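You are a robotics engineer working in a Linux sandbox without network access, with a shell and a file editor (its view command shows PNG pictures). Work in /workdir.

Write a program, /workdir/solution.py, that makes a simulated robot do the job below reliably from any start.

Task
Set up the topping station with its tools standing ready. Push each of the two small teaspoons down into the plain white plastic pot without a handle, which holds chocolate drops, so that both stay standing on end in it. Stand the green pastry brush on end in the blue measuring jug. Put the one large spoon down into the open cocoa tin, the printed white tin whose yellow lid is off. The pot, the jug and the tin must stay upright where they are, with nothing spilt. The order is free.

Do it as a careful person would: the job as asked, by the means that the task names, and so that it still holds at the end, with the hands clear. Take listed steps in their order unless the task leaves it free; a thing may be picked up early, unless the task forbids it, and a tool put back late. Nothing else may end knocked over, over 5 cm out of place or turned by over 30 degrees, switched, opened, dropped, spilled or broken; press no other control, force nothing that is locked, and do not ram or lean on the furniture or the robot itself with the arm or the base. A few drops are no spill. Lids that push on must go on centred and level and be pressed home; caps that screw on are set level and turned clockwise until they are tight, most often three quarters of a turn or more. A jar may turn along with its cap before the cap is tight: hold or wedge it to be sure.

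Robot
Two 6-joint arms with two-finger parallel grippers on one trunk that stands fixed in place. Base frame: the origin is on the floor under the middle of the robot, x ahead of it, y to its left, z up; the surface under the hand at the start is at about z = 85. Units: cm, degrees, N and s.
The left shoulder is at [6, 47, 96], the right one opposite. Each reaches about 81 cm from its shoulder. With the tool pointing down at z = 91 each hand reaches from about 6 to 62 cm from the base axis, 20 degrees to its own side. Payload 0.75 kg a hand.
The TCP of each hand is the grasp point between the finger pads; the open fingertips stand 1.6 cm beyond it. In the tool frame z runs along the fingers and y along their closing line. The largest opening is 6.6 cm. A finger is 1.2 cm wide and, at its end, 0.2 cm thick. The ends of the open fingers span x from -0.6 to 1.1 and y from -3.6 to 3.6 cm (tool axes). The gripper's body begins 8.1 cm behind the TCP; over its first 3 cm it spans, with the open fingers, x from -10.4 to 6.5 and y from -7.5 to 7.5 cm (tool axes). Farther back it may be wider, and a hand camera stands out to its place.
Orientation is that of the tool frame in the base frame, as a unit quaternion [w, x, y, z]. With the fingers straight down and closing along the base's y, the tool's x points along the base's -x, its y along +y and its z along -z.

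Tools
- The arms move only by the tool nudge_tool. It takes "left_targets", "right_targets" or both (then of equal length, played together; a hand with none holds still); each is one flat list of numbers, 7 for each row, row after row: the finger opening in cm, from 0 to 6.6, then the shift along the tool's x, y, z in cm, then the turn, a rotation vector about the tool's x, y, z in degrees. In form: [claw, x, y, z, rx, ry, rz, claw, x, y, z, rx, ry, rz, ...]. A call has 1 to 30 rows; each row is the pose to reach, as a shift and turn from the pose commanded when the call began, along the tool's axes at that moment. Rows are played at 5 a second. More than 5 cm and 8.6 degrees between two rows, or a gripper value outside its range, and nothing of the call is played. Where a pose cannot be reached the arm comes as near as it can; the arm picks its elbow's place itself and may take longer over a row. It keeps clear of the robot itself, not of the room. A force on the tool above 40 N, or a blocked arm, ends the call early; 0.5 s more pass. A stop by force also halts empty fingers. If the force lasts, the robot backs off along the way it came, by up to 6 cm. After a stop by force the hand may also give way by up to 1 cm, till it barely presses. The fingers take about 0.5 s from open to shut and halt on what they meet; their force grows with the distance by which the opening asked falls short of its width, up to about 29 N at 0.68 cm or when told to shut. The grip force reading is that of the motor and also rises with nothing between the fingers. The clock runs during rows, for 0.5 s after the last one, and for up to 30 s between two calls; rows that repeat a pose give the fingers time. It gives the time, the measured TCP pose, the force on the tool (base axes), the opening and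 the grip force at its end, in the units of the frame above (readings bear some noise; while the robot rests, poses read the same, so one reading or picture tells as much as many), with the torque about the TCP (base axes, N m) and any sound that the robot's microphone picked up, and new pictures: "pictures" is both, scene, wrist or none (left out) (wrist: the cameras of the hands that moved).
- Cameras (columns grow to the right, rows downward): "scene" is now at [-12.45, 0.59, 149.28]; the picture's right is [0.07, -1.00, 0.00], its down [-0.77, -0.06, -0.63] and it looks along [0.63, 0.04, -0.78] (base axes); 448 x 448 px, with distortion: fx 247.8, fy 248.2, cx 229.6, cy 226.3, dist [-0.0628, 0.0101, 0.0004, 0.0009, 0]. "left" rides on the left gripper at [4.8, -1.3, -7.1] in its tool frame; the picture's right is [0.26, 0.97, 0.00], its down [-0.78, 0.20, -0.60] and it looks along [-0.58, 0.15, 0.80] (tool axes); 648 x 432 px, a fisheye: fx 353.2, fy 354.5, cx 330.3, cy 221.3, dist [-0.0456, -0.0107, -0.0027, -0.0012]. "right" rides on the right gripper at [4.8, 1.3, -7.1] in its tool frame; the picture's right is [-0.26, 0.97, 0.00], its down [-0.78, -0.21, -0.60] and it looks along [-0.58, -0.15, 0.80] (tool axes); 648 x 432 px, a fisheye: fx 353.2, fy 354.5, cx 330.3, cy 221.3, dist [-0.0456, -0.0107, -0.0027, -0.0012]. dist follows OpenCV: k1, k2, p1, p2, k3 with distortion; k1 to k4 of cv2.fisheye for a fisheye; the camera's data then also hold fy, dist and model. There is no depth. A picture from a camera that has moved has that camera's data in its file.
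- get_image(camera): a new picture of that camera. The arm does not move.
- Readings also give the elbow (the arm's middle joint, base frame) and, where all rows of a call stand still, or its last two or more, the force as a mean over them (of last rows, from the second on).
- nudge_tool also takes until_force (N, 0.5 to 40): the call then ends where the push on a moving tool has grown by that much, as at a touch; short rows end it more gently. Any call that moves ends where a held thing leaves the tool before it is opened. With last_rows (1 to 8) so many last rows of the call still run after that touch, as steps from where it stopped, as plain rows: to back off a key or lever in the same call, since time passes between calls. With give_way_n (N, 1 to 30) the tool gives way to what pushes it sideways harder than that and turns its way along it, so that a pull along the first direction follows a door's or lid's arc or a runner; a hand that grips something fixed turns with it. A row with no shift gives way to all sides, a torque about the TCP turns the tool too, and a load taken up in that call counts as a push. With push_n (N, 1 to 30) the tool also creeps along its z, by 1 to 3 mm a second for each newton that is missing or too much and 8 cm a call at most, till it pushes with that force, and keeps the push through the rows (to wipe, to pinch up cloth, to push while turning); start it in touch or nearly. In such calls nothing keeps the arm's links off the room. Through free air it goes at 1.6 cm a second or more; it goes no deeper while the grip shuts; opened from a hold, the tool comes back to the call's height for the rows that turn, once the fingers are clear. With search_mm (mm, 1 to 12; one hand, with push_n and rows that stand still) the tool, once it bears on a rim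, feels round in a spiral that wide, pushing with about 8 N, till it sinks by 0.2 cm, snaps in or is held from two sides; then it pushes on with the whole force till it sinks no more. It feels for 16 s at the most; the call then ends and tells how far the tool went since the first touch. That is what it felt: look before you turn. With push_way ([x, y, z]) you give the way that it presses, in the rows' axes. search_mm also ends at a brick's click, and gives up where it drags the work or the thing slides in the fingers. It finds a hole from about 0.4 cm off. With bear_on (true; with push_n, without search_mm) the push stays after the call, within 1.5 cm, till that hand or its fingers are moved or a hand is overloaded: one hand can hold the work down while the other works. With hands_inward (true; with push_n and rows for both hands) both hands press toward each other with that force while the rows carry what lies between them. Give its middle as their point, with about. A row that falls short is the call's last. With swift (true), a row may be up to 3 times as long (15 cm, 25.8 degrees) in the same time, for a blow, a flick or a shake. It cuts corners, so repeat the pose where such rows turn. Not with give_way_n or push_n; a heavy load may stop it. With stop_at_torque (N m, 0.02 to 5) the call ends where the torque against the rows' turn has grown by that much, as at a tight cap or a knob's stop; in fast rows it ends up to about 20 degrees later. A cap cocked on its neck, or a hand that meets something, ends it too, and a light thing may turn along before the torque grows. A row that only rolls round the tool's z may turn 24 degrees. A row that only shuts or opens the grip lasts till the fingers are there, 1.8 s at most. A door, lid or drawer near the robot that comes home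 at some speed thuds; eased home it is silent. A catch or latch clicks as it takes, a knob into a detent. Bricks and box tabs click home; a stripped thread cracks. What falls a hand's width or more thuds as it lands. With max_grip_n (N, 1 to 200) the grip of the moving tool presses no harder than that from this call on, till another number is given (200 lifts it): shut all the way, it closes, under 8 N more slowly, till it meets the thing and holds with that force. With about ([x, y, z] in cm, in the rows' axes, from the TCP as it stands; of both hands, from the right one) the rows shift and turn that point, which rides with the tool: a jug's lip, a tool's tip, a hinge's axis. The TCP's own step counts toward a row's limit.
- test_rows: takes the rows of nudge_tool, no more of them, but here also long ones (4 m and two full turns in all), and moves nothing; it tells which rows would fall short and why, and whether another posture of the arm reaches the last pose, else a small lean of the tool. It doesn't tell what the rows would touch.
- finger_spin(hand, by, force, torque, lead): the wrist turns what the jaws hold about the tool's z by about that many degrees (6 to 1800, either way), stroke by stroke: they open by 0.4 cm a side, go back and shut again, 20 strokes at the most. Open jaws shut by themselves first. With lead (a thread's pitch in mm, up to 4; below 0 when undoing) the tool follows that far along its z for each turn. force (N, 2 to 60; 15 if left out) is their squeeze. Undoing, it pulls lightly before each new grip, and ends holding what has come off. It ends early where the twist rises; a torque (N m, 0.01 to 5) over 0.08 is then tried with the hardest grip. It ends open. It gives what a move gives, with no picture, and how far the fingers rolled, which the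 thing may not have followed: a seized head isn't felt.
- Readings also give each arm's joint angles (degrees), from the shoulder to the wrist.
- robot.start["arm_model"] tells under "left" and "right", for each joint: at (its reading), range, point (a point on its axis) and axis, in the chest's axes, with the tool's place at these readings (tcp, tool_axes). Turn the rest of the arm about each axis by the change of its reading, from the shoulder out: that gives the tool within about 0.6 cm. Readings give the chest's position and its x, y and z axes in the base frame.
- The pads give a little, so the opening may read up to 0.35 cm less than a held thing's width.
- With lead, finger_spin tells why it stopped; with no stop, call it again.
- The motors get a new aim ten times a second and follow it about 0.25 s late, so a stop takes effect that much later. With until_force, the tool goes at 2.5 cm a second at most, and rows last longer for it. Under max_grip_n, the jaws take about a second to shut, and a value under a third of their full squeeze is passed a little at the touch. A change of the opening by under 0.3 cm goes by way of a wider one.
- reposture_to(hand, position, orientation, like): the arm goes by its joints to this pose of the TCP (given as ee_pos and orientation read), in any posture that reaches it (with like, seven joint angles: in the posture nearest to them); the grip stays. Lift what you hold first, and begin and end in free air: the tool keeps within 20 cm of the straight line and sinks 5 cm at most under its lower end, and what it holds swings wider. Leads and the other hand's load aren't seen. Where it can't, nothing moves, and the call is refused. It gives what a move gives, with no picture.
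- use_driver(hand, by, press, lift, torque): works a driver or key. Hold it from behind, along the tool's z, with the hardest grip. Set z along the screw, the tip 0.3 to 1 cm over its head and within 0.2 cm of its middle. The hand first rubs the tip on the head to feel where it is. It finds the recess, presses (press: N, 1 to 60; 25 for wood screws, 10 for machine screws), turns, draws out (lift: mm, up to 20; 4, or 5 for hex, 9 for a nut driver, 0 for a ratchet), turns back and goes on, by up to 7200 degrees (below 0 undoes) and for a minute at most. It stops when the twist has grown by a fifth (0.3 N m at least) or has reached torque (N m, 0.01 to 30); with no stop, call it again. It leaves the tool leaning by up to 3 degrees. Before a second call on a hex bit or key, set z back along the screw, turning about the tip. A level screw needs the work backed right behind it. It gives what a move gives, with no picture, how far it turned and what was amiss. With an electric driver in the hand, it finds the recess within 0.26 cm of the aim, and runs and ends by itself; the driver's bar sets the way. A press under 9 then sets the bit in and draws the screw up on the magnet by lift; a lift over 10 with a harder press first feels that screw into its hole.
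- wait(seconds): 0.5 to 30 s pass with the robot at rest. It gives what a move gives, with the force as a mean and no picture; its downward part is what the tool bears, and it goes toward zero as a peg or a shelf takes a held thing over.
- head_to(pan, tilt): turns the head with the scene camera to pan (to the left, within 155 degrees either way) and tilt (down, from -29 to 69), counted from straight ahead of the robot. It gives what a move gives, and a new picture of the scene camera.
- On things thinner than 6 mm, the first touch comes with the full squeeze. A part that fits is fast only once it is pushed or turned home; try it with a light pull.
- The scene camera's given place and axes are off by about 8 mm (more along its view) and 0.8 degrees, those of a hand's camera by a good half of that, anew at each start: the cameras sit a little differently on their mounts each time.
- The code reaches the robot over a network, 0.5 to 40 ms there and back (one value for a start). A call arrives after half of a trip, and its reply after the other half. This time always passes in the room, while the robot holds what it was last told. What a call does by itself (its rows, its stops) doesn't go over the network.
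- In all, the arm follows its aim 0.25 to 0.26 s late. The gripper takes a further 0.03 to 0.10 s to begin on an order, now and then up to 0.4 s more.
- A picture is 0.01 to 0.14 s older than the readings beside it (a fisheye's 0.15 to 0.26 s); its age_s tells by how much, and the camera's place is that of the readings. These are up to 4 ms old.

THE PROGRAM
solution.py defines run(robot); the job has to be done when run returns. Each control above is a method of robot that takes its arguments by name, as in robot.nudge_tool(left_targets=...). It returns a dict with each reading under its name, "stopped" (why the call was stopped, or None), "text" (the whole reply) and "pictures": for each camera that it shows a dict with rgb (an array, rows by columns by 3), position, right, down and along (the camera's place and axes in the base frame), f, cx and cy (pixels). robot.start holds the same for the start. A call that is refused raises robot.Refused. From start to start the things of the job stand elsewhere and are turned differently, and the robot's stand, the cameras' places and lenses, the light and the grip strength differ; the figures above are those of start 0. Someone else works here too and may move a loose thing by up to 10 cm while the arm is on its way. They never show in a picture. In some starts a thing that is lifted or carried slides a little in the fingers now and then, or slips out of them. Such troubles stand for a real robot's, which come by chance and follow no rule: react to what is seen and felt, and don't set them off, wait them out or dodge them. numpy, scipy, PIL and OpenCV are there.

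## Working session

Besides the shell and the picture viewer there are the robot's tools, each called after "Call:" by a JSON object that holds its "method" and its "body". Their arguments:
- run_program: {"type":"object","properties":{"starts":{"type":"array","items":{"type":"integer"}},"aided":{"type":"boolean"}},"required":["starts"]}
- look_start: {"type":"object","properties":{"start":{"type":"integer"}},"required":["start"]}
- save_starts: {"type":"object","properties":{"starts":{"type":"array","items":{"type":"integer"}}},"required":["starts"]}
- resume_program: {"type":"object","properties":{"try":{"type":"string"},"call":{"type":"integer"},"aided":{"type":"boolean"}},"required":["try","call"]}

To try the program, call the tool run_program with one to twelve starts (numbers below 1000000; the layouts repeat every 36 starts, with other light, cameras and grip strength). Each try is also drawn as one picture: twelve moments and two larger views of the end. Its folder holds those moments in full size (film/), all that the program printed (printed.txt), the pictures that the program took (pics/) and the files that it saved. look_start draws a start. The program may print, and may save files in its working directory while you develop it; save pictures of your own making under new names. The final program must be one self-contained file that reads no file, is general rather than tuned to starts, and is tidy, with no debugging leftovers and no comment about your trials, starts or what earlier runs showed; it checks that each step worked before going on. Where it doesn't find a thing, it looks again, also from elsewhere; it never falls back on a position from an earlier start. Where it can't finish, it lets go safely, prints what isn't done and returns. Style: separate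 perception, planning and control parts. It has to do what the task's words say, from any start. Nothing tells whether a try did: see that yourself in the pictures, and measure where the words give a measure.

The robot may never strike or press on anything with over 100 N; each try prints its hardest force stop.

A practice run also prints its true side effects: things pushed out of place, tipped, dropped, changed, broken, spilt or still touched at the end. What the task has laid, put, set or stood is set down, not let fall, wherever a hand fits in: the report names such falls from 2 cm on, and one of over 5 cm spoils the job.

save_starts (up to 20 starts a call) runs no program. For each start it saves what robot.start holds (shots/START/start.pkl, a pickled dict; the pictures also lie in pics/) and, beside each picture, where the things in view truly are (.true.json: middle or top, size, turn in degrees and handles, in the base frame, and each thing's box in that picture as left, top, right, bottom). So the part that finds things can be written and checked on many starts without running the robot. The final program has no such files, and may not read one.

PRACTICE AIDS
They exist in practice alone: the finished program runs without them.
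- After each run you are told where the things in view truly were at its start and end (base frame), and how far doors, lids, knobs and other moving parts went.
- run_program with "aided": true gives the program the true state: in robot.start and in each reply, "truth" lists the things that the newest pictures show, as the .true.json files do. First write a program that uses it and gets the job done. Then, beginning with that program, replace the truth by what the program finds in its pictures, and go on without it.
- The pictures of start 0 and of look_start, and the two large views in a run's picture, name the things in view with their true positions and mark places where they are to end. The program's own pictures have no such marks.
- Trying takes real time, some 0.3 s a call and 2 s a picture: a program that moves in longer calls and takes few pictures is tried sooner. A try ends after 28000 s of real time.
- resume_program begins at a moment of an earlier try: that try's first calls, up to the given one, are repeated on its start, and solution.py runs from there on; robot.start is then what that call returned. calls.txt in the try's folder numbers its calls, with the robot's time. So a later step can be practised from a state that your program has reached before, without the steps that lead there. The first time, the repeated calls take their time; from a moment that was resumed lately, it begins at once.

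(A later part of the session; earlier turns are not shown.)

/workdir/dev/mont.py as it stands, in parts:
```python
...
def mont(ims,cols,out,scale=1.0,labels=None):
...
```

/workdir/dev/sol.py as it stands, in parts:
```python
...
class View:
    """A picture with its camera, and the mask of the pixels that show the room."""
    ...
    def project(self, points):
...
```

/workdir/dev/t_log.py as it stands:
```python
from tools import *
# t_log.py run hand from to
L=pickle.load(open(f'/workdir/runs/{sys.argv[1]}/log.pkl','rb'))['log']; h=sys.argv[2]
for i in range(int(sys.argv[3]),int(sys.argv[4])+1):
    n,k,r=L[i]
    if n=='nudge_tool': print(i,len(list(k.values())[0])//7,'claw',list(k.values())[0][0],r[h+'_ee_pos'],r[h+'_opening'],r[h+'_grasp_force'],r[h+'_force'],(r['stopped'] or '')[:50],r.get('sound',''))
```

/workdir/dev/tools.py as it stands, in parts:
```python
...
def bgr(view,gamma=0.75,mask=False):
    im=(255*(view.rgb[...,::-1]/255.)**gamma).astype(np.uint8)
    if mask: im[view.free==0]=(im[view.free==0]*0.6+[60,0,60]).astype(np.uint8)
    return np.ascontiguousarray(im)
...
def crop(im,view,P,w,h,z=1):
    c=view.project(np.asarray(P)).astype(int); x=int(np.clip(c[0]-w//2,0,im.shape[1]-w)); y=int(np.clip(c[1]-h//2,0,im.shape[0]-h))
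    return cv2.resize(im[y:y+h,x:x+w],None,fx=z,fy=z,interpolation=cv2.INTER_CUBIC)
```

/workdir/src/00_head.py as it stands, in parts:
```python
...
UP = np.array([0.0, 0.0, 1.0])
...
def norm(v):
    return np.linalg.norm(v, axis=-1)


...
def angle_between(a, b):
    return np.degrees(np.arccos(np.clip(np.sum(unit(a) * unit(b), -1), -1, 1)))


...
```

View /workdir/runs/010_start3/film.png

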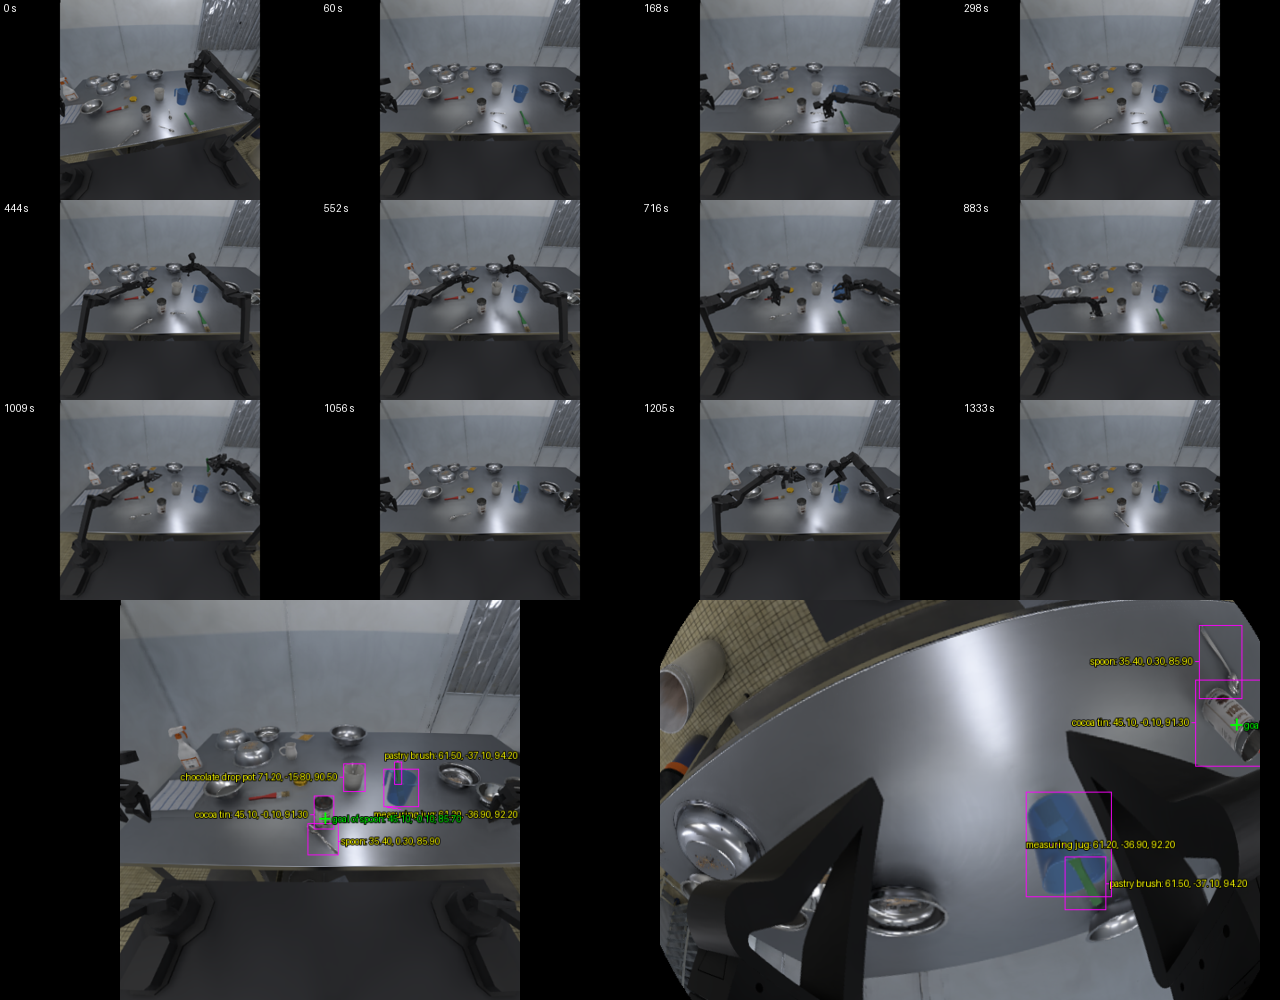

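```bash
cd /workdir; cat dev/mont.py; cut -c1-170 runs/010_start3/trace.txt | sed -n 120,260p; cat runs/010_start3/printed.txt | head -40
```

```text
import sys,cv2,numpy as np
def mont(ims,cols,out,scale=1.0,labels=None):
    h=max(i.shape[0] for i in ims); w=max(i.shape[1] for i in ims)
    rows=(len(ims)+cols-1)//cols; M=np.zeros((rows*h,cols*w,3),np.uint8)
    for k,i in enumerate(ims):
        i=np.ascontiguousarray(i)
        if i.ndim==2: i=cv2.cvtColor(i,cv2.COLOR_GRAY2BGR)
        if labels: i=i.copy(); cv2.putText(i,str(labels[k]),(4,16),0,0.5,(0,255,255),1)
        M[k//cols*h:k//cols*h+i.shape[0],k%cols*w:k%cols*w+i.shape[1]]=i
    if scale!=1: M=cv2.resize(M,None,fx=scale,fy=scale,interpolation=cv2.INTER_AREA if scale<1 else cv2.INTER_CUBIC)
    cv2.imwrite(out,M)
if __name__=='__main__':
    mont([cv2.imread(f) for f in sys.argv[4:]],int(sys.argv[1]),sys.argv[3],float(sys.argv[2]),[f.split('/')[-1] for f in sys.argv[4:]])
[492] TROUBLE ('the fingers do not get around the brush',)
[497]  scene s0.39(40,15,112) b0.38(36,-36,-173) s0.34(59,62,-174)
[497]  plan brush right side 1 tilt -22 cost 4.2 RELAY
[499]    wrist b0.47(36,-35,-170)
[501]    handle 0.55 [-0.7  0.7  0. ] 2 z85.0
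[508]    handle 0.25 [-1.7  0.6  0. ] 1 z85.7
[515]    handle 0.32 [-1.1  1.1  0. ] 3 z86.1
[524]    handle 0.30 [ 0.9 -0.4  0. ] -3 z86.1
[532]    handle 0.33 [-0.2  1.   0. ] 2 z86.1
[533] TROUBLE ('the fingers do not get around the brush',)
[538]  scene s0.39(40,15,112) b0.36(37,-35,-173) s0.33(59,63,-174) t0.20(82,55,-75)
[538]  plan spoon left side 1 tilt -22 cost 4.2 RELAY
[540]    wrist s0.46(41,17,113)
[542]    handle 0.74 [-1.1  0.4  0. ] -1 z85.0
[551]    handle 0.77 [-0.5 -0.2  0. ] 0 z85.2
[560]    handle 0.73 [ 0.  -0.3  0. ] 1 z85.2
[568]    handle 0.78 [-0.2  0.5  0. ] -1 z85.3
[577]    handle 0.76 [ 0.1 -0.1  0. ] 0 z85.3
[578] TROUBLE ('the fingers do not get around the spoon',)
[583]  scene s0.41(41,17,112) b0.37(38,-33,-173) t0.20(83,56,-75) s0.15(77,62,-29)
[583]  plan spoon left side -1 tilt -22 cost 4.1 RELAY
[585]    wrist s0.53(40,17,114) s0.23(26,32,-87) s0.19(26,8,-82)
[587]    handle 0.84 [-0.4 -1.2  0. ] -2 z85.0
[597]    handle 0.86 [-0.2 -0.1  0. ] 0 z85.2
[606]    handle 0.86 [ 0. -0.  0.] -0 z85.1
[615]    handle 0.88 [ 0.1 -0.1  0. ] -1 z85.2
[624]    handle 0.86 [-0.1  0.2  0. ] 1 z85.2
[625] TROUBLE ('the fingers do not get around the spoon',)
[630]  scene s0.38(40,17,112) b0.37(37,-33,-172) t0.20(83,57,-75)
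[630]  plan brush right side -1 tilt 5 cost 3.4 
[632]    wrist b0.70(37,-36,-169)
[634]    handle 0.61 [-0.5  0.6  0. ] 1 z85.0
[645]    handle 0.40 [0.1 0.5 0. ] 1 z84.9
[647]   taken 2.03 hold 2.8
[647]    stand cost 0.6
[654]    align 0.63
[654]    held 0.37 0.72 off [ 0.9 -3.5  0.7] rot [9.1 2.9]
[654]    belief [ 1.3 -1.8 28.7] tilt 80 ERR [ 0.4  0.  -0.4] true tilt 86
[657]    align 0.60
[657]    held 0.38 0.66 off [-0.   0.5 -0.4] rot [-1.6 -0.8]
[657]    belief [ 1.1  0.7 27.9] tilt 84 ERR [ 0.4  0.1 -0.7] true tilt 85
[677]    align 0.60
[677]    standing 0.23 tilt 88 placed [ 0.7  0.6 10.6] true (array([1.5, 0.6, 9.2]), 58)
[681]  scene s0.38(40,15,112) s0.33(60,62,-174)
[681]  plan spoon left side 1 tilt -22 cost 4.2 RELAY
[683]    wrist s0.43(41,17,114)
[685]    handle 0.75 [-1.3  0.3  0. ] -1 z85.0
[694]    handle 0.76 [-0.5  0.2  0. ] -0 z85.3
[703]    handle 0.77 [ 0.1 -0.3  0. ] 1 z85.2
[712]    handle 0.77 [-0.1  0.2  0. ] 0 z85.2
[721]    handle 0.72 [-0. -0.  0.] 0 z85.3
[722] TROUBLE ('the fingers do not get around the spoon',)
[727]  scene s0.39(41,17,112) t0.20(83,56,-74) s0.16(77,62,-24)
[727]  plan spoon left side -1 tilt 0 cost 3.7 RELAY
[729]    wrist s0.60(40,17,112) s0.20(26,27,-84) s0.20(26,-4,83)
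[731]    handle 0.83 [-0.9  0.3  0. ] 1 z85.0
[742]    handle 0.85 [-0.1 -0.6  0. ] -0 z85.1
[744]   taken 0.72 hold 8.8
[759]  scene s0.38(47,20,63) t0.20(83,56,-75) s0.15(77,62,-27)
[759]  plan spoon left side -1 tilt 15 cost 1.2 
[761]    wrist s0.55(48,20,60)
[763]    handle 0.83 [-0.7  0.1  0. ] -0 z85.0
[773]    handle 0.84 [-0.3 -0.   0. ] 0 z85.2
[775]   taken 1.12 hold 3.2
[775]    stand cost 0.4
[781]    align 0.56
[781]    held 0.78 0.01 off [0.5 2.6 1. ] rot [6.5 7.5]
[781]    belief [-0.3  2.2 26.6] tilt 75 ERR [-2.7  7.1  0.9] true tilt 115
[781] TROUBLE ('the spoon cannot be stood up as it is held',)
[799]  scene s0.35(48,10,0) t0.21(83,56,-74) s0.16(78,62,-29)
[799]  plan spoon left side 1 tilt 25 cost 0.3 
[801]    wrist s0.44(47,8,-3)
[803]    handle 0.88 [-1.1  0.4  0. ] 1 z85.0
[812]    handle 0.80 [-0.3  0.   0. ] 0 z85.5
[814]   taken 1.03 hold 3.1
[814]    stand cost 0.0
[817] TROUBLE ('the left arm was stopped: stopped in row 17 (left hand): the held thing left the tool; the commanded pose is now the measured one',)
[819] TROUBLE ('the spoon is not in the hand',)
[822]  scene s0.39(37,-3,40)
[822]  plan spoon right side 1 tilt 15 cost 0.2 
[825]    wrist s0.52(37,-2,44) t0.19(25,-5,-84) s0.17(22,-10,-85)
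[827]    handle 0.66 [-1.   0.8  0. ] 0 z85.0
[838]    handle 0.74 [-0.5  0.4  0. ] 2 z84.8
[840] TROUBLE ('the spoon is not in the hand',)
teaspoon: the fingers do not get around the teaspoon
teaspoon: the right arm was stopped: stopped in row 1 (right hand): the force on the tool passed its limit at 40 N (the readings are from after the stop); the commanded pose is now the measured one
spoon: the left arm was stopped: stopped in row 2 (left hand): the force on the tool passed its limit at 47 N (the readings are from after the stop); the commanded pose is now the measured one
spoon: the left arm was stopped: stopped in row 1 (left hand): the force on the tool passed its limit at 40 N (the readings are from after the stop); the commanded pose is now the measured one
brush: the right hand does not reach there
brush: the brush is not in the hand
spoon: the spoon cannot be stood up as it is held
spoon: the left arm was stopped: stopped in row 5 (left hand): the held thing left the tool; the commanded pose is now the measured one
clearing the left hand: the spoon is not in the hand
brush: the fingers do not get around the brush
brush: the fingers do not get around the brush
spoon: the fingers do not get around the spoon
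spoon: the fingers do not get around the spoon
spoon: the fingers do not get around the spoon
spoon: the spoon cannot be stood up as it is held
spoon: the left arm was stopped: stopped in row 17 (left hand): the held thing left the tool; the commanded pose is now the measured one
clearing the left hand: the spoon is not in the hand
spoon: the spoon is not in the hand
Not done: a spoon is not in the tin.
```

```bash
cd /workdir/dev; cat > t2.py <<'E'
from tools import *
ims=[];labs=[]
for run in ('010_start3','010_start27','010_start0','010_start35'):
    L=pickle.load(open(f'/workdir/runs/{run}/log.pkl','rb'))['log']
    c=[]
    for i,(n,k,r) in enumerate(L):
        for cam,p in (r.get('pictures') or {}).items():
            if cam=='scene': continue
            for t in r.get('truth',()):
                if t['name']=='chocolate drop pot':
                    P=np.array(t['centre'])+[0,0,4]; d=np.array(p['position'])-P
                    el=90-angle_between(d,UP)
                    c.append((el-norm(d)*0.5,i,p,P,el))
    c.sort(key=lambda x:-x[0]); n=0
    for s,i,p,P,el in c:
        v=View(p); uv=v.project(P)
        if 60<uv[0]<590 and 50<uv[1]<300:
            ims.append(crop(bgr(v),v,P,160,160,2)); labs.append(f'{run[9:]}:{i} el{el:.0f}'); n+=1
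            if n==3: break
mont(ims,4,'m.png',labels=labs)
E
rm -f m.png; python3 t2.py
```

```text
(no output)
```

View /workdir/dev/m.png

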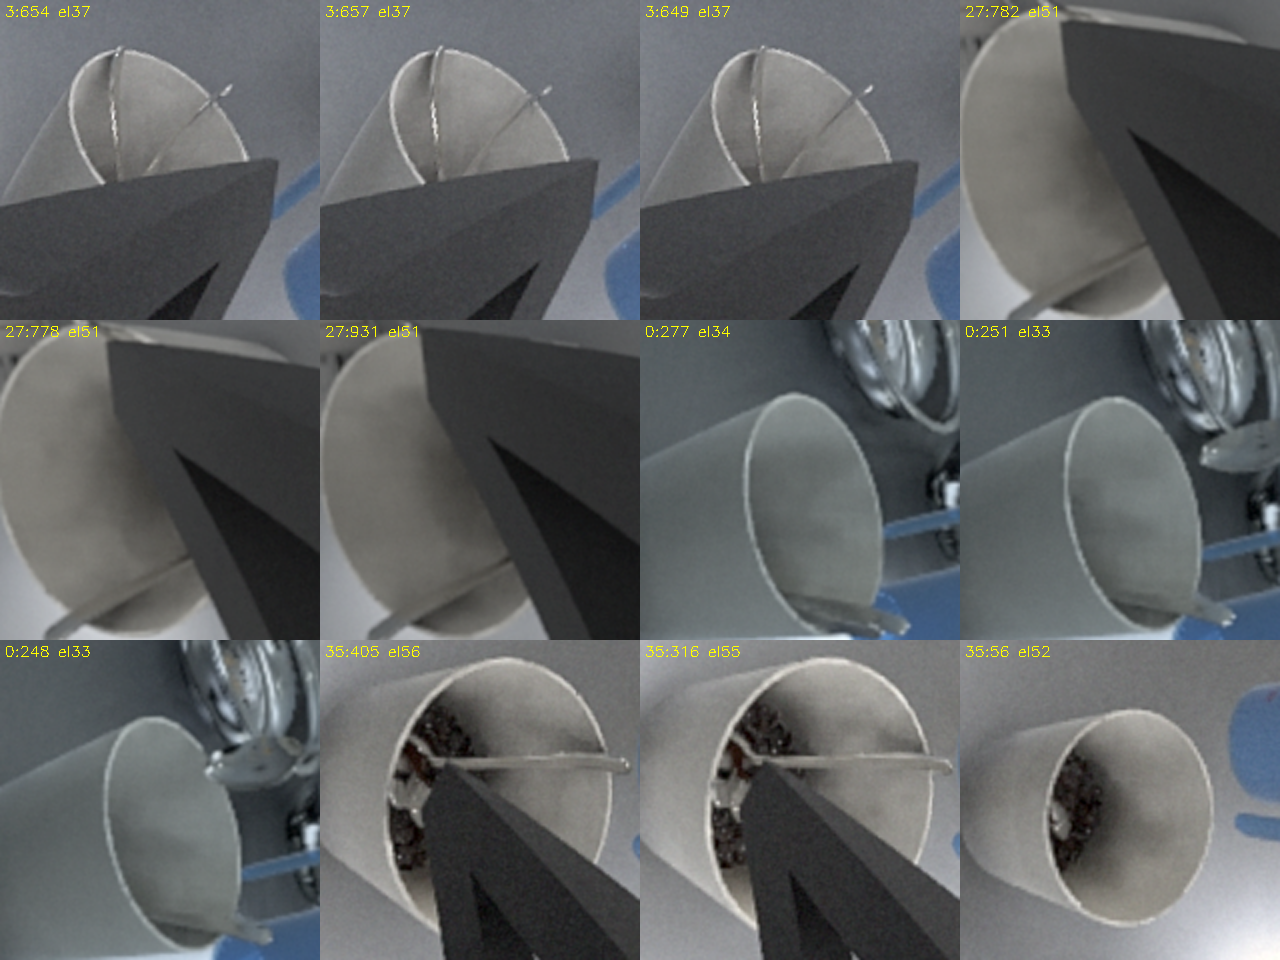

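```bash
cd /workdir/dev; grep -h -B4 standing ../runs/010_*/trace.txt | grep -E "belief|standing" | cut -c1-150; python3 t_log.py 010_start3 right 292 313; echo; python3 t_log.py 010_start3 right 364 383
```

```text
[188]    belief [-1.2 -2.1 21.7] tilt 84 ERR [-0.2 -0.1  0.3] true tilt 95
[207]    standing 0.50 tilt 64 placed [-1.4 -1.7  7.7] true (array([-3.4, -1.4,  7.1]), 105)
[254]    belief [ 2.   1.9 21.1] tilt 74 ERR [2.4 0.5 0.1] true tilt 86
[277]    standing 0.35 tilt 70 placed [-1.3  1.8  6.2] true (array([-2.8,  2. ,  7.1]), 84)
[114]    belief [-1.7 -1.9 21.9] tilt 84 ERR [ 1.4 -0.4  0.6] true tilt 108
[135]    standing 0.52 tilt 76 placed [-1.1 -2.   7.1] true (array([-3.5, -1.9,  7.1]), 112)
[273]    belief [ 0.7 -0.1 27.9] tilt 90 ERR [ 0.5 -0.5 -1.1] true tilt 88
[295]    standing 0.29 tilt 78 placed [-0.1  0.3  9.2] true (array([ 1.8,  3. , 10.3]), 70)
[523]    belief [ 1.5  1.1 21.1] tilt 84 ERR [-0.1 -0.1 -0.7] true tilt 92
[546]    standing 0.50 tilt 74 placed [1.3 1.3 6.2] true (array([ 2.7, -0.9,  7.1]), 71)
[291]    belief [ 0.7 -2.3 20.8] tilt 86 ERR [ 3.8 -1.2 -3.5] true tilt 86
[314]    standing 0.24 tilt 65 placed [-0.1 -2.3  5.6] true (array([-0.1,  1.2,  6.9]), 51)
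[362]    belief [-1.5  3.  20.6] tilt 79 ERR [ 0.1  1.1 -0.8] true tilt 94
[384]    standing 0.31 tilt 61 placed [-1.1  1.5  6.3] true (array([-0.3, -0.3,  7.4]), 96)
[657]    belief [ 1.1  0.7 27.9] tilt 84 ERR [ 0.4  0.1 -0.7] true tilt 85
[677]    standing 0.23 tilt 88 placed [ 0.7  0.6 10.6] true (array([1.5, 0.6, 9.2]), 58)
[32]    belief [-0.4 -2.2 21.2] tilt 83 ERR [-0.1 -0.2 -0.3] true tilt 96
[56]    standing 0.46 tilt 56 placed [-0.5 -1.9  6.6] true (array([-0.4,  1.9,  6.4]), 123)
[143]    belief [ 2.   3.2 21.5] tilt 77 ERR [ 0.4  1.4 -0.1] true tilt 92
[165]    standing 0.62 tilt 76 placed [0.8 2.2 7.2] true (array([ 1.8, -1. ,  6.6]), 70)
[243]    belief [ 0.3 -0.1 28.1] tilt 89 ERR [ 0.4 -0.1 -1.6] true tilt 89
[267]    standing 0.23 tilt 75 placed [-0.2 -0.1  9. ] true (array([-1.1, -1.2,  9.3]), 122)
292 4 claw 0.0 [67.1, -15.18, 114.56] 0.82 32.8 [-24.6, -11.5, -11.0]  
293 4 claw 0.0 [66.95, -15.18, 113.85] 0.82 33.0 [28.1, 11.5, 8.5]  
294 3 claw 0.0 [67.03, -15.14, 112.84] 0.82 32.9 [27.0, 10.7, 6.3]  
295 3 claw 0.0 [66.99, -15.08, 112.17] 0.82 33.4 [25.4, 10.2, 6.9]  
296 3 claw 0.0 [67.01, -15.1, 110.96] 0.82 32.9 [25.6, 10.3, 6.3]  
297 3 claw 0.0 [67.03, -15.06, 110.27] 0.82 33.6 [23.5, 8.8, 4.9]  
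298 15 claw 0.0 [67.11, -15.25, 103.01] 0.8 33.0 [3.7, 1.6, 4.1]  
299 3 claw 0.0 [67.17, -15.38, 102.56] 0.82 32.9 [0.4, -1.5, 3.0]  
300 3 claw 0.0 [67.16, -15.44, 102.28] 0.82 32.6 [-2.4, -0.2, 4.9]  
301 2 claw 0.0 [67.16, -15.45, 102.04] 0.82 32.8 [3.8, -0.2, 5.2]  
302 2 claw 0.0 [67.21, -15.46, 101.7] 0.82 33.0 [3.0, 0.8, 4.8]  
303 2 claw 0.0 [67.17, -15.42, 101.46] 0.82 33.2 [2.5, -0.2, 5.6]  
304 2 claw 0.0 [67.23, -15.42, 100.94] 0.82 32.8 [3.7, 1.2, 4.8]  
305 2 claw 0.0 [67.21, -15.43, 100.67] 0.82 32.9 [3.2, 0.9, 5.4]  
306 2 claw 0.0 [67.2, -15.45, 100.33] 0.82 32.6 [4.0, 0.8, 4.8]  
307 2 claw 0.0 [67.14, -15.42, 100.05] 0.82 33.4 [1.8, -0.6, 5.3]  
308 2 claw 0.0 [67.15, -15.4, 99.81] 0.82 33.1 [2.9, 0.8, 4.8]  
309 2 claw 0.0 [67.21, -15.4, 99.45] 0.82 33.1 [2.4, -0.2, 4.9]  
310 2 claw 0.0 [67.27, -15.43, 98.98] 0.82 33.0 [3.0, 0.1, 3.5]  
311 2 claw 0.0 [67.15, -15.45, 98.72] 0.82 33.2 [2.4, 0.1, 3.8]  
312 2 claw 3.02 [67.17, -15.45, 98.6] 3.0 0.1 [-5.1, -1.4, 2.5]  
313 10 claw 3.02 [67.1, -15.6, 109.81] 3.0 0.0 [0.5, 0.4, -8.6]  

364 3 claw 0.0 [69.1, -15.56, 111.0] 0.8 33.1 [27.3, 9.2, 3.5]  
365 3 claw 0.0 [69.1, -15.57, 110.05] 0.8 33.5 [25.3, 9.1, 2.6]  
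366 3 claw 0.0 [69.11, -15.59, 109.35] 0.8 32.9 [22.9, 8.0, 2.2]  
367 3 claw 0.0 [69.03, -15.61, 108.49] 0.8 33.2 [22.6, 8.1, 1.9]  
368 4 claw 0.0 [69.18, -15.55, 106.94] 0.8 33.3 [3.4, 0.7, 5.0]  
369 11 claw 0.0 [69.18, -15.69, 100.02] 0.8 33.0 [2.7, 0.3, 4.4]  
370 2 claw 0.0 [69.15, -15.7, 99.68] 0.8 33.1 [2.5, 1.3, 4.5]  
371 2 claw 0.0 [69.18, -15.69, 99.23] 0.8 32.5 [1.5, 0.0, 3.0]  
372 2 claw 0.0 [69.17, -15.7, 98.94] 0.8 33.0 [2.5, -0.3, 4.7]  
373 2 claw 0.0 [69.19, -15.72, 98.58] 0.8 32.6 [1.9, 0.9, 4.1]  
374 2 claw 0.0 [69.21, -15.74, 98.3] 0.8 33.7 [3.4, 0.7, 4.5]  
375 2 claw 0.0 [69.25, -15.71, 97.99] 0.8 33.3 [2.4, -0.3, 4.5]  
376 2 claw 0.0 [69.2, -15.74, 97.7] 0.8 33.3 [0.6, -0.7, 4.9]  
377 2 claw 0.0 [69.23, -15.7, 97.4] 0.8 32.6 [2.0, -0.1, 5.2]  
378 2 claw 0.0 [69.24, -15.71, 97.05] 0.8 32.9 [4.0, 0.9, 4.1]  
379 2 claw 0.0 [69.25, -15.75, 96.99] 0.8 33.1 [3.8, 0.1, 4.5]  
380 2 claw 0.0 [69.27, -15.76, 96.98] 0.8 32.9 [2.3, 0.6, 6.4]  
381 2 claw 0.0 [69.32, -15.76, 96.96] 0.8 32.6 [1.8, -0.2, 7.1]  
382 2 claw 3.0 [69.17, -15.62, 96.73] 2.96 0.0 [-5.9, -2.2, 7.9]  
383 11 claw 3.0 [69.04, -15.62, 107.74] 2.98 0.2 [-1.5, -0.3, -7.7]  
```

```bash
cd /workdir/dev; cat > t2.py <<'E'
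from tools import *
for d in sorted(glob.glob('/workdir/runs/0*')):
    try: L=pickle.load(open(d+'/log.pkl','rb'))
    except Exception as e: continue
    L=L['log'] if isinstance(L,dict) else L
    last=None
    print(d)
    for i,e in enumerate(L):
        r=e[2]
        if not r.get('pictures') or 'truth' not in r: continue
        pot=[t for t in r['truth'] if t['name']=='chocolate drop pot']
        if not pot: continue
        s=sorted((tuple(np.round(np.array(t['centre'])-[*pot[0]['centre'][:2],85],1).tolist()),t['tilt'],round(t['foot_top_z'][0]-85,1),round(t['foot_top_z'][1]-85,1)) for t in r['truth'] if t['name']=='teaspoon' and norm(np.array(t['centre'][:2])-pot[0]['centre'][:2])<5 and t['centre'][2]<97)
        for x in s:
            if last is None: last=set()
            if x not in last: print('  ',i,x,pot[0]['centre'],pot[0]['tilt']); last.add(x)
E
python3 t2.py | head -70
```

```text
/workdir/runs/004_start0Traceback (most recent call last):
  File "/workdir/dev/t2.py", line 9, in <module>
    r=e[2]
      ~^^^
IndexError: tuple index out of range
```

```bash
cd /workdir/dev; sed -i 's/        r=e\[2\]/        r=e[-1]/' t2.py; python3 t2.py | head -90; cat ../runs/007_start0/printed.txt | tail -30; cat e5.py | tail -60
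```

```text
/workdir/runs/004_start0
/workdir/runs/005_start0
/workdir/runs/006_start0
/workdir/runs/008_start22
/workdir/runs/008_start34
/workdir/runs/008_start5
/workdir/runs/008_start8
/workdir/runs/009_start27
   78 ((-0.9, -4.0, 7.4), 85, 0.3, 14.5) [57.9, 4.8, 90.5] 0
   81 ((-0.8, -4.0, 7.4), 85, 0.3, 14.5) [57.9, 4.8, 90.5] 0
/workdir/runs/009_start35
/workdir/runs/010_start0
   207 ((-3.4, -1.4, 7.1), 105, 0.0, 14.1) [63.0, -5.4, 90.5] 0
   247 ((-3.4, -1.4, 7.0), 105, 0.0, 14.1) [63.0, -5.4, 90.5] 0
   277 ((-3.4, -1.1, 7.0), 104, 0.0, 14.0) [62.0, -4.8, 90.5] 0
   277 ((-2.8, 2.0, 7.1), 84, -0.1, 14.2) [62.0, -4.8, 90.5] 0
/workdir/runs/010_start27
   135 ((-3.5, -1.9, 7.1), 112, 0.3, 14.0) [56.7, 4.7, 90.5] 0
   139 ((-3.5, -1.8, 7.1), 113, 0.3, 13.9) [56.7, 4.7, 90.5] 0
   161 ((-3.7, -1.1, 6.9), 115, 0.2, 13.7) [56.7, 4.7, 90.5] 0
   247 ((-3.7, -1.1, 6.9), 115, 0.2, 13.6) [56.7, 4.7, 90.5] 0
   266 ((-3.6, -1.0, 6.8), 116, 0.1, 13.6) [56.7, 4.7, 90.5] 0
   269 ((-3.6, -0.8, 6.8), 116, 0.1, 13.5) [56.7, 4.7, 90.5] 0
   329 ((-3.5, -0.6, 6.7), 116, 0.0, 13.4) [56.7, 4.7, 90.5] 0
   332 ((-3.5, -0.4, 6.6), 116, 0.0, 13.3) [56.7, 4.7, 90.5] 0
   338 ((-3.5, -0.3, 6.6), 116, 0.0, 13.2) [56.7, 4.7, 90.5] 0
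   341 ((-3.5, -0.3, 6.6), 116, -0.1, 13.2) [56.7, 4.7, 90.5] 0
   363 ((-3.4, -0.3, 6.5), 117, -0.1, 13.2) [56.7, 4.7, 90.5] 0
   376 ((-3.5, -0.3, 6.5), 117, -0.1, 13.2) [56.7, 4.7, 90.5] 0
   431 ((-3.5, -0.3, 6.5), 117, -0.1, 13.1) [56.7, 4.7, 90.5] 0
   468 ((-3.5, -0.3, 6.5), 118, -0.1, 13.1) [56.7, 4.7, 90.5] 0
   477 ((-3.4, -0.3, 6.5), 118, -0.1, 13.1) [56.7, 4.7, 90.5] 0
   487 ((-3.5, -0.2, 6.5), 118, -0.1, 13.1) [56.8, 4.6, 90.5] 0
   546 ((2.7, -0.9, 7.1), 71, 0.1, 14.0) [56.8, 4.6, 90.5] 0
   550 ((2.7, -0.9, 7.0), 71, 0.1, 14.0) [56.8, 4.6, 90.5] 0
   556 ((2.7, -0.9, 7.0), 70, 0.1, 14.0) [56.8, 4.6, 90.5] 0
   565 ((2.7, -0.9, 7.0), 70, 0.1, 13.9) [56.8, 4.6, 90.5] 0
   704 ((2.6, -1.0, 7.0), 69, 0.1, 13.8) [56.8, 4.6, 90.5] 0
   765 ((-3.5, -0.1, 6.5), 118, -0.1, 13.1) [56.8, 4.6, 90.5] 0
   774 ((2.6, -1.0, 6.9), 69, 0.1, 13.8) [56.8, 4.6, 90.5] 0
   976 ((2.6, -1.0, 6.9), 69, 0.1, 13.7) [56.8, 4.6, 90.5] 0
   980 ((-3.4, -0.1, 6.5), 118, -0.1, 13.1) [56.8, 4.6, 90.5] 0
   1017 ((2.6, -1.1, 6.9), 69, 0.1, 13.7) [56.8, 4.6, 90.5] 0
   1021 ((2.6, -1.1, 6.9), 69, 0.0, 13.7) [56.8, 4.6, 90.5] 0
   1053 ((-3.4, -0.1, 6.5), 118, -0.1, 13.0) [56.8, 4.6, 90.5] 0
   1053 ((2.6, -1.1, 6.8), 69, 0.0, 13.7) [56.8, 4.6, 90.5] 0
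   1080 ((2.6, -1.1, 6.8), 69, 0.0, 13.6) [56.8, 4.6, 90.5] 0
/workdir/runs/010_start3
   314 ((-0.1, 1.2, 6.9), 51, 0.9, 12.8) [71.1, -15.8, 90.5] 0
   358 ((-0.1, 1.2, 6.8), 51, 0.9, 12.8) [71.1, -15.8, 90.5] 0
   384 ((-0.3, -0.3, 7.4), 96, 0.2, 14.5) [71.2, -15.8, 90.5] 0
   384 ((0.4, -0.5, 6.6), 50, 0.7, 12.4) [71.2, -15.8, 90.5] 0
   677 ((0.4, -0.5, 6.5), 50, 0.7, 12.4) [71.2, -15.8, 90.5] 0
/workdir/runs/010_start35
   56 ((-0.4, 1.9, 6.4), 123, 0.0, 12.7) [54.5, 1.5, 90.5] 0
   78 ((-0.4, 1.9, 6.3), 123, 0.0, 12.7) [54.5, 1.5, 90.5] 0
   85 ((-0.4, 1.8, 6.3), 122, 0.0, 12.7) [54.5, 1.5, 90.5] 0
   90 ((-0.4, 1.8, 6.3), 123, 0.0, 12.6) [54.5, 1.5, 90.5] 0
   97 ((-0.5, 1.8, 6.3), 123, 0.0, 12.6) [54.5, 1.5, 90.5] 0
   135 ((-0.5, 1.8, 6.3), 124, 0.0, 12.6) [54.5, 1.5, 90.5] 0
   165 ((-0.7, 1.8, 6.2), 125, 0.0, 12.4) [54.5, 1.5, 90.5] 0
   165 ((1.8, -1.0, 6.6), 70, -0.2, 13.4) [54.5, 1.5, 90.5] 0
   267 ((1.8, -1.0, 6.6), 70, -0.2, 13.3) [54.5, 1.5, 90.5] 0
 right t 1.5 [30.23, -29.95, 109.35] q [ 36.5 -23.5 108.9  -2.1  76.5   6.7] F [8.8, 5.8, 6.5] open 6.61 0.0 None
 right t 43.0 [59.75, -14.93, 113.85] q [ 23.3  20.8  67.4  40.9  38.9 -46.6] F [-15.9, -6.3, -4.6] open 3.49 0.0 None
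 right t 85.0 [42.4, -11.74, 107.59] q [ 40.3  25.4  52.    9.6  93.7 -38.1] F [1.1, 1.1, -6.8] open 3.49 0.1 None
 right t 128.7 [61.91, -7.87, 113.79] q [ 29.6  33.9  46.3  29.1  41.6 147.7] F [-15.3, -7.8, -3.6] open 3.49 0.1 None
def run(robot):
    robot=Logged(robot); link=Link(robot); arms={h:Arm(link,h) for h in HANDS}
    try:
        for h,arm in arms.items():
            arm.follow([np.array([0,-45,105,0,110,0.])]); print(h,arm.q,arm.tool.p,arm.command)
        link.call('head_to',pan=0,tilt=44)
        rng=np.random.default_rng(1)
        for h,arm in arms.items():
            sg=1 if h=='left' else -1
            for q in ([-40*sg,-5,80,0,85,0],[-35*sg,30,55,40,40,-40],[-45*sg,15,70,-20,70,40],[-25*sg,-20,100,10,80,-40],[-30*sg,35,35,-30,50,40],[-40*sg,10,65,10,90,0],[-45*sg,-10,85,20,60,20],[-50*sg,20,50,-20,80,-20],[0,-45,105,0,110,0]):
                q=np.array(q,float); arm.follow([q]); robot.notes.append((h,arm.q,arm.command.copy(),arm.ways.copy(),q)); e1=arm.tool.p-arm.kinematics.tool(q).p
                if q[0]==0: break
                g=arm.tool.shifted(rng.uniform(-1,1,3)); arm.follow(arm.line(arm.tool,g),1.5); e2=arm.tool.p-g.p
                g=arm.tool.shifted(np.array([0,0,-6.])); arm.follow(arm.line(arm.tool,g),1.5); e3=arm.tool.p-g.p; robot.notes.append((h,arm.q,arm.command.copy(),arm.ways.copy(),None))
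                print(h,e1.round(2),e2.round(2),e3.round(2))
                if q[0] in(-40*sg,) and q[1]<0: arm.view()
    finally: robot.save()
```

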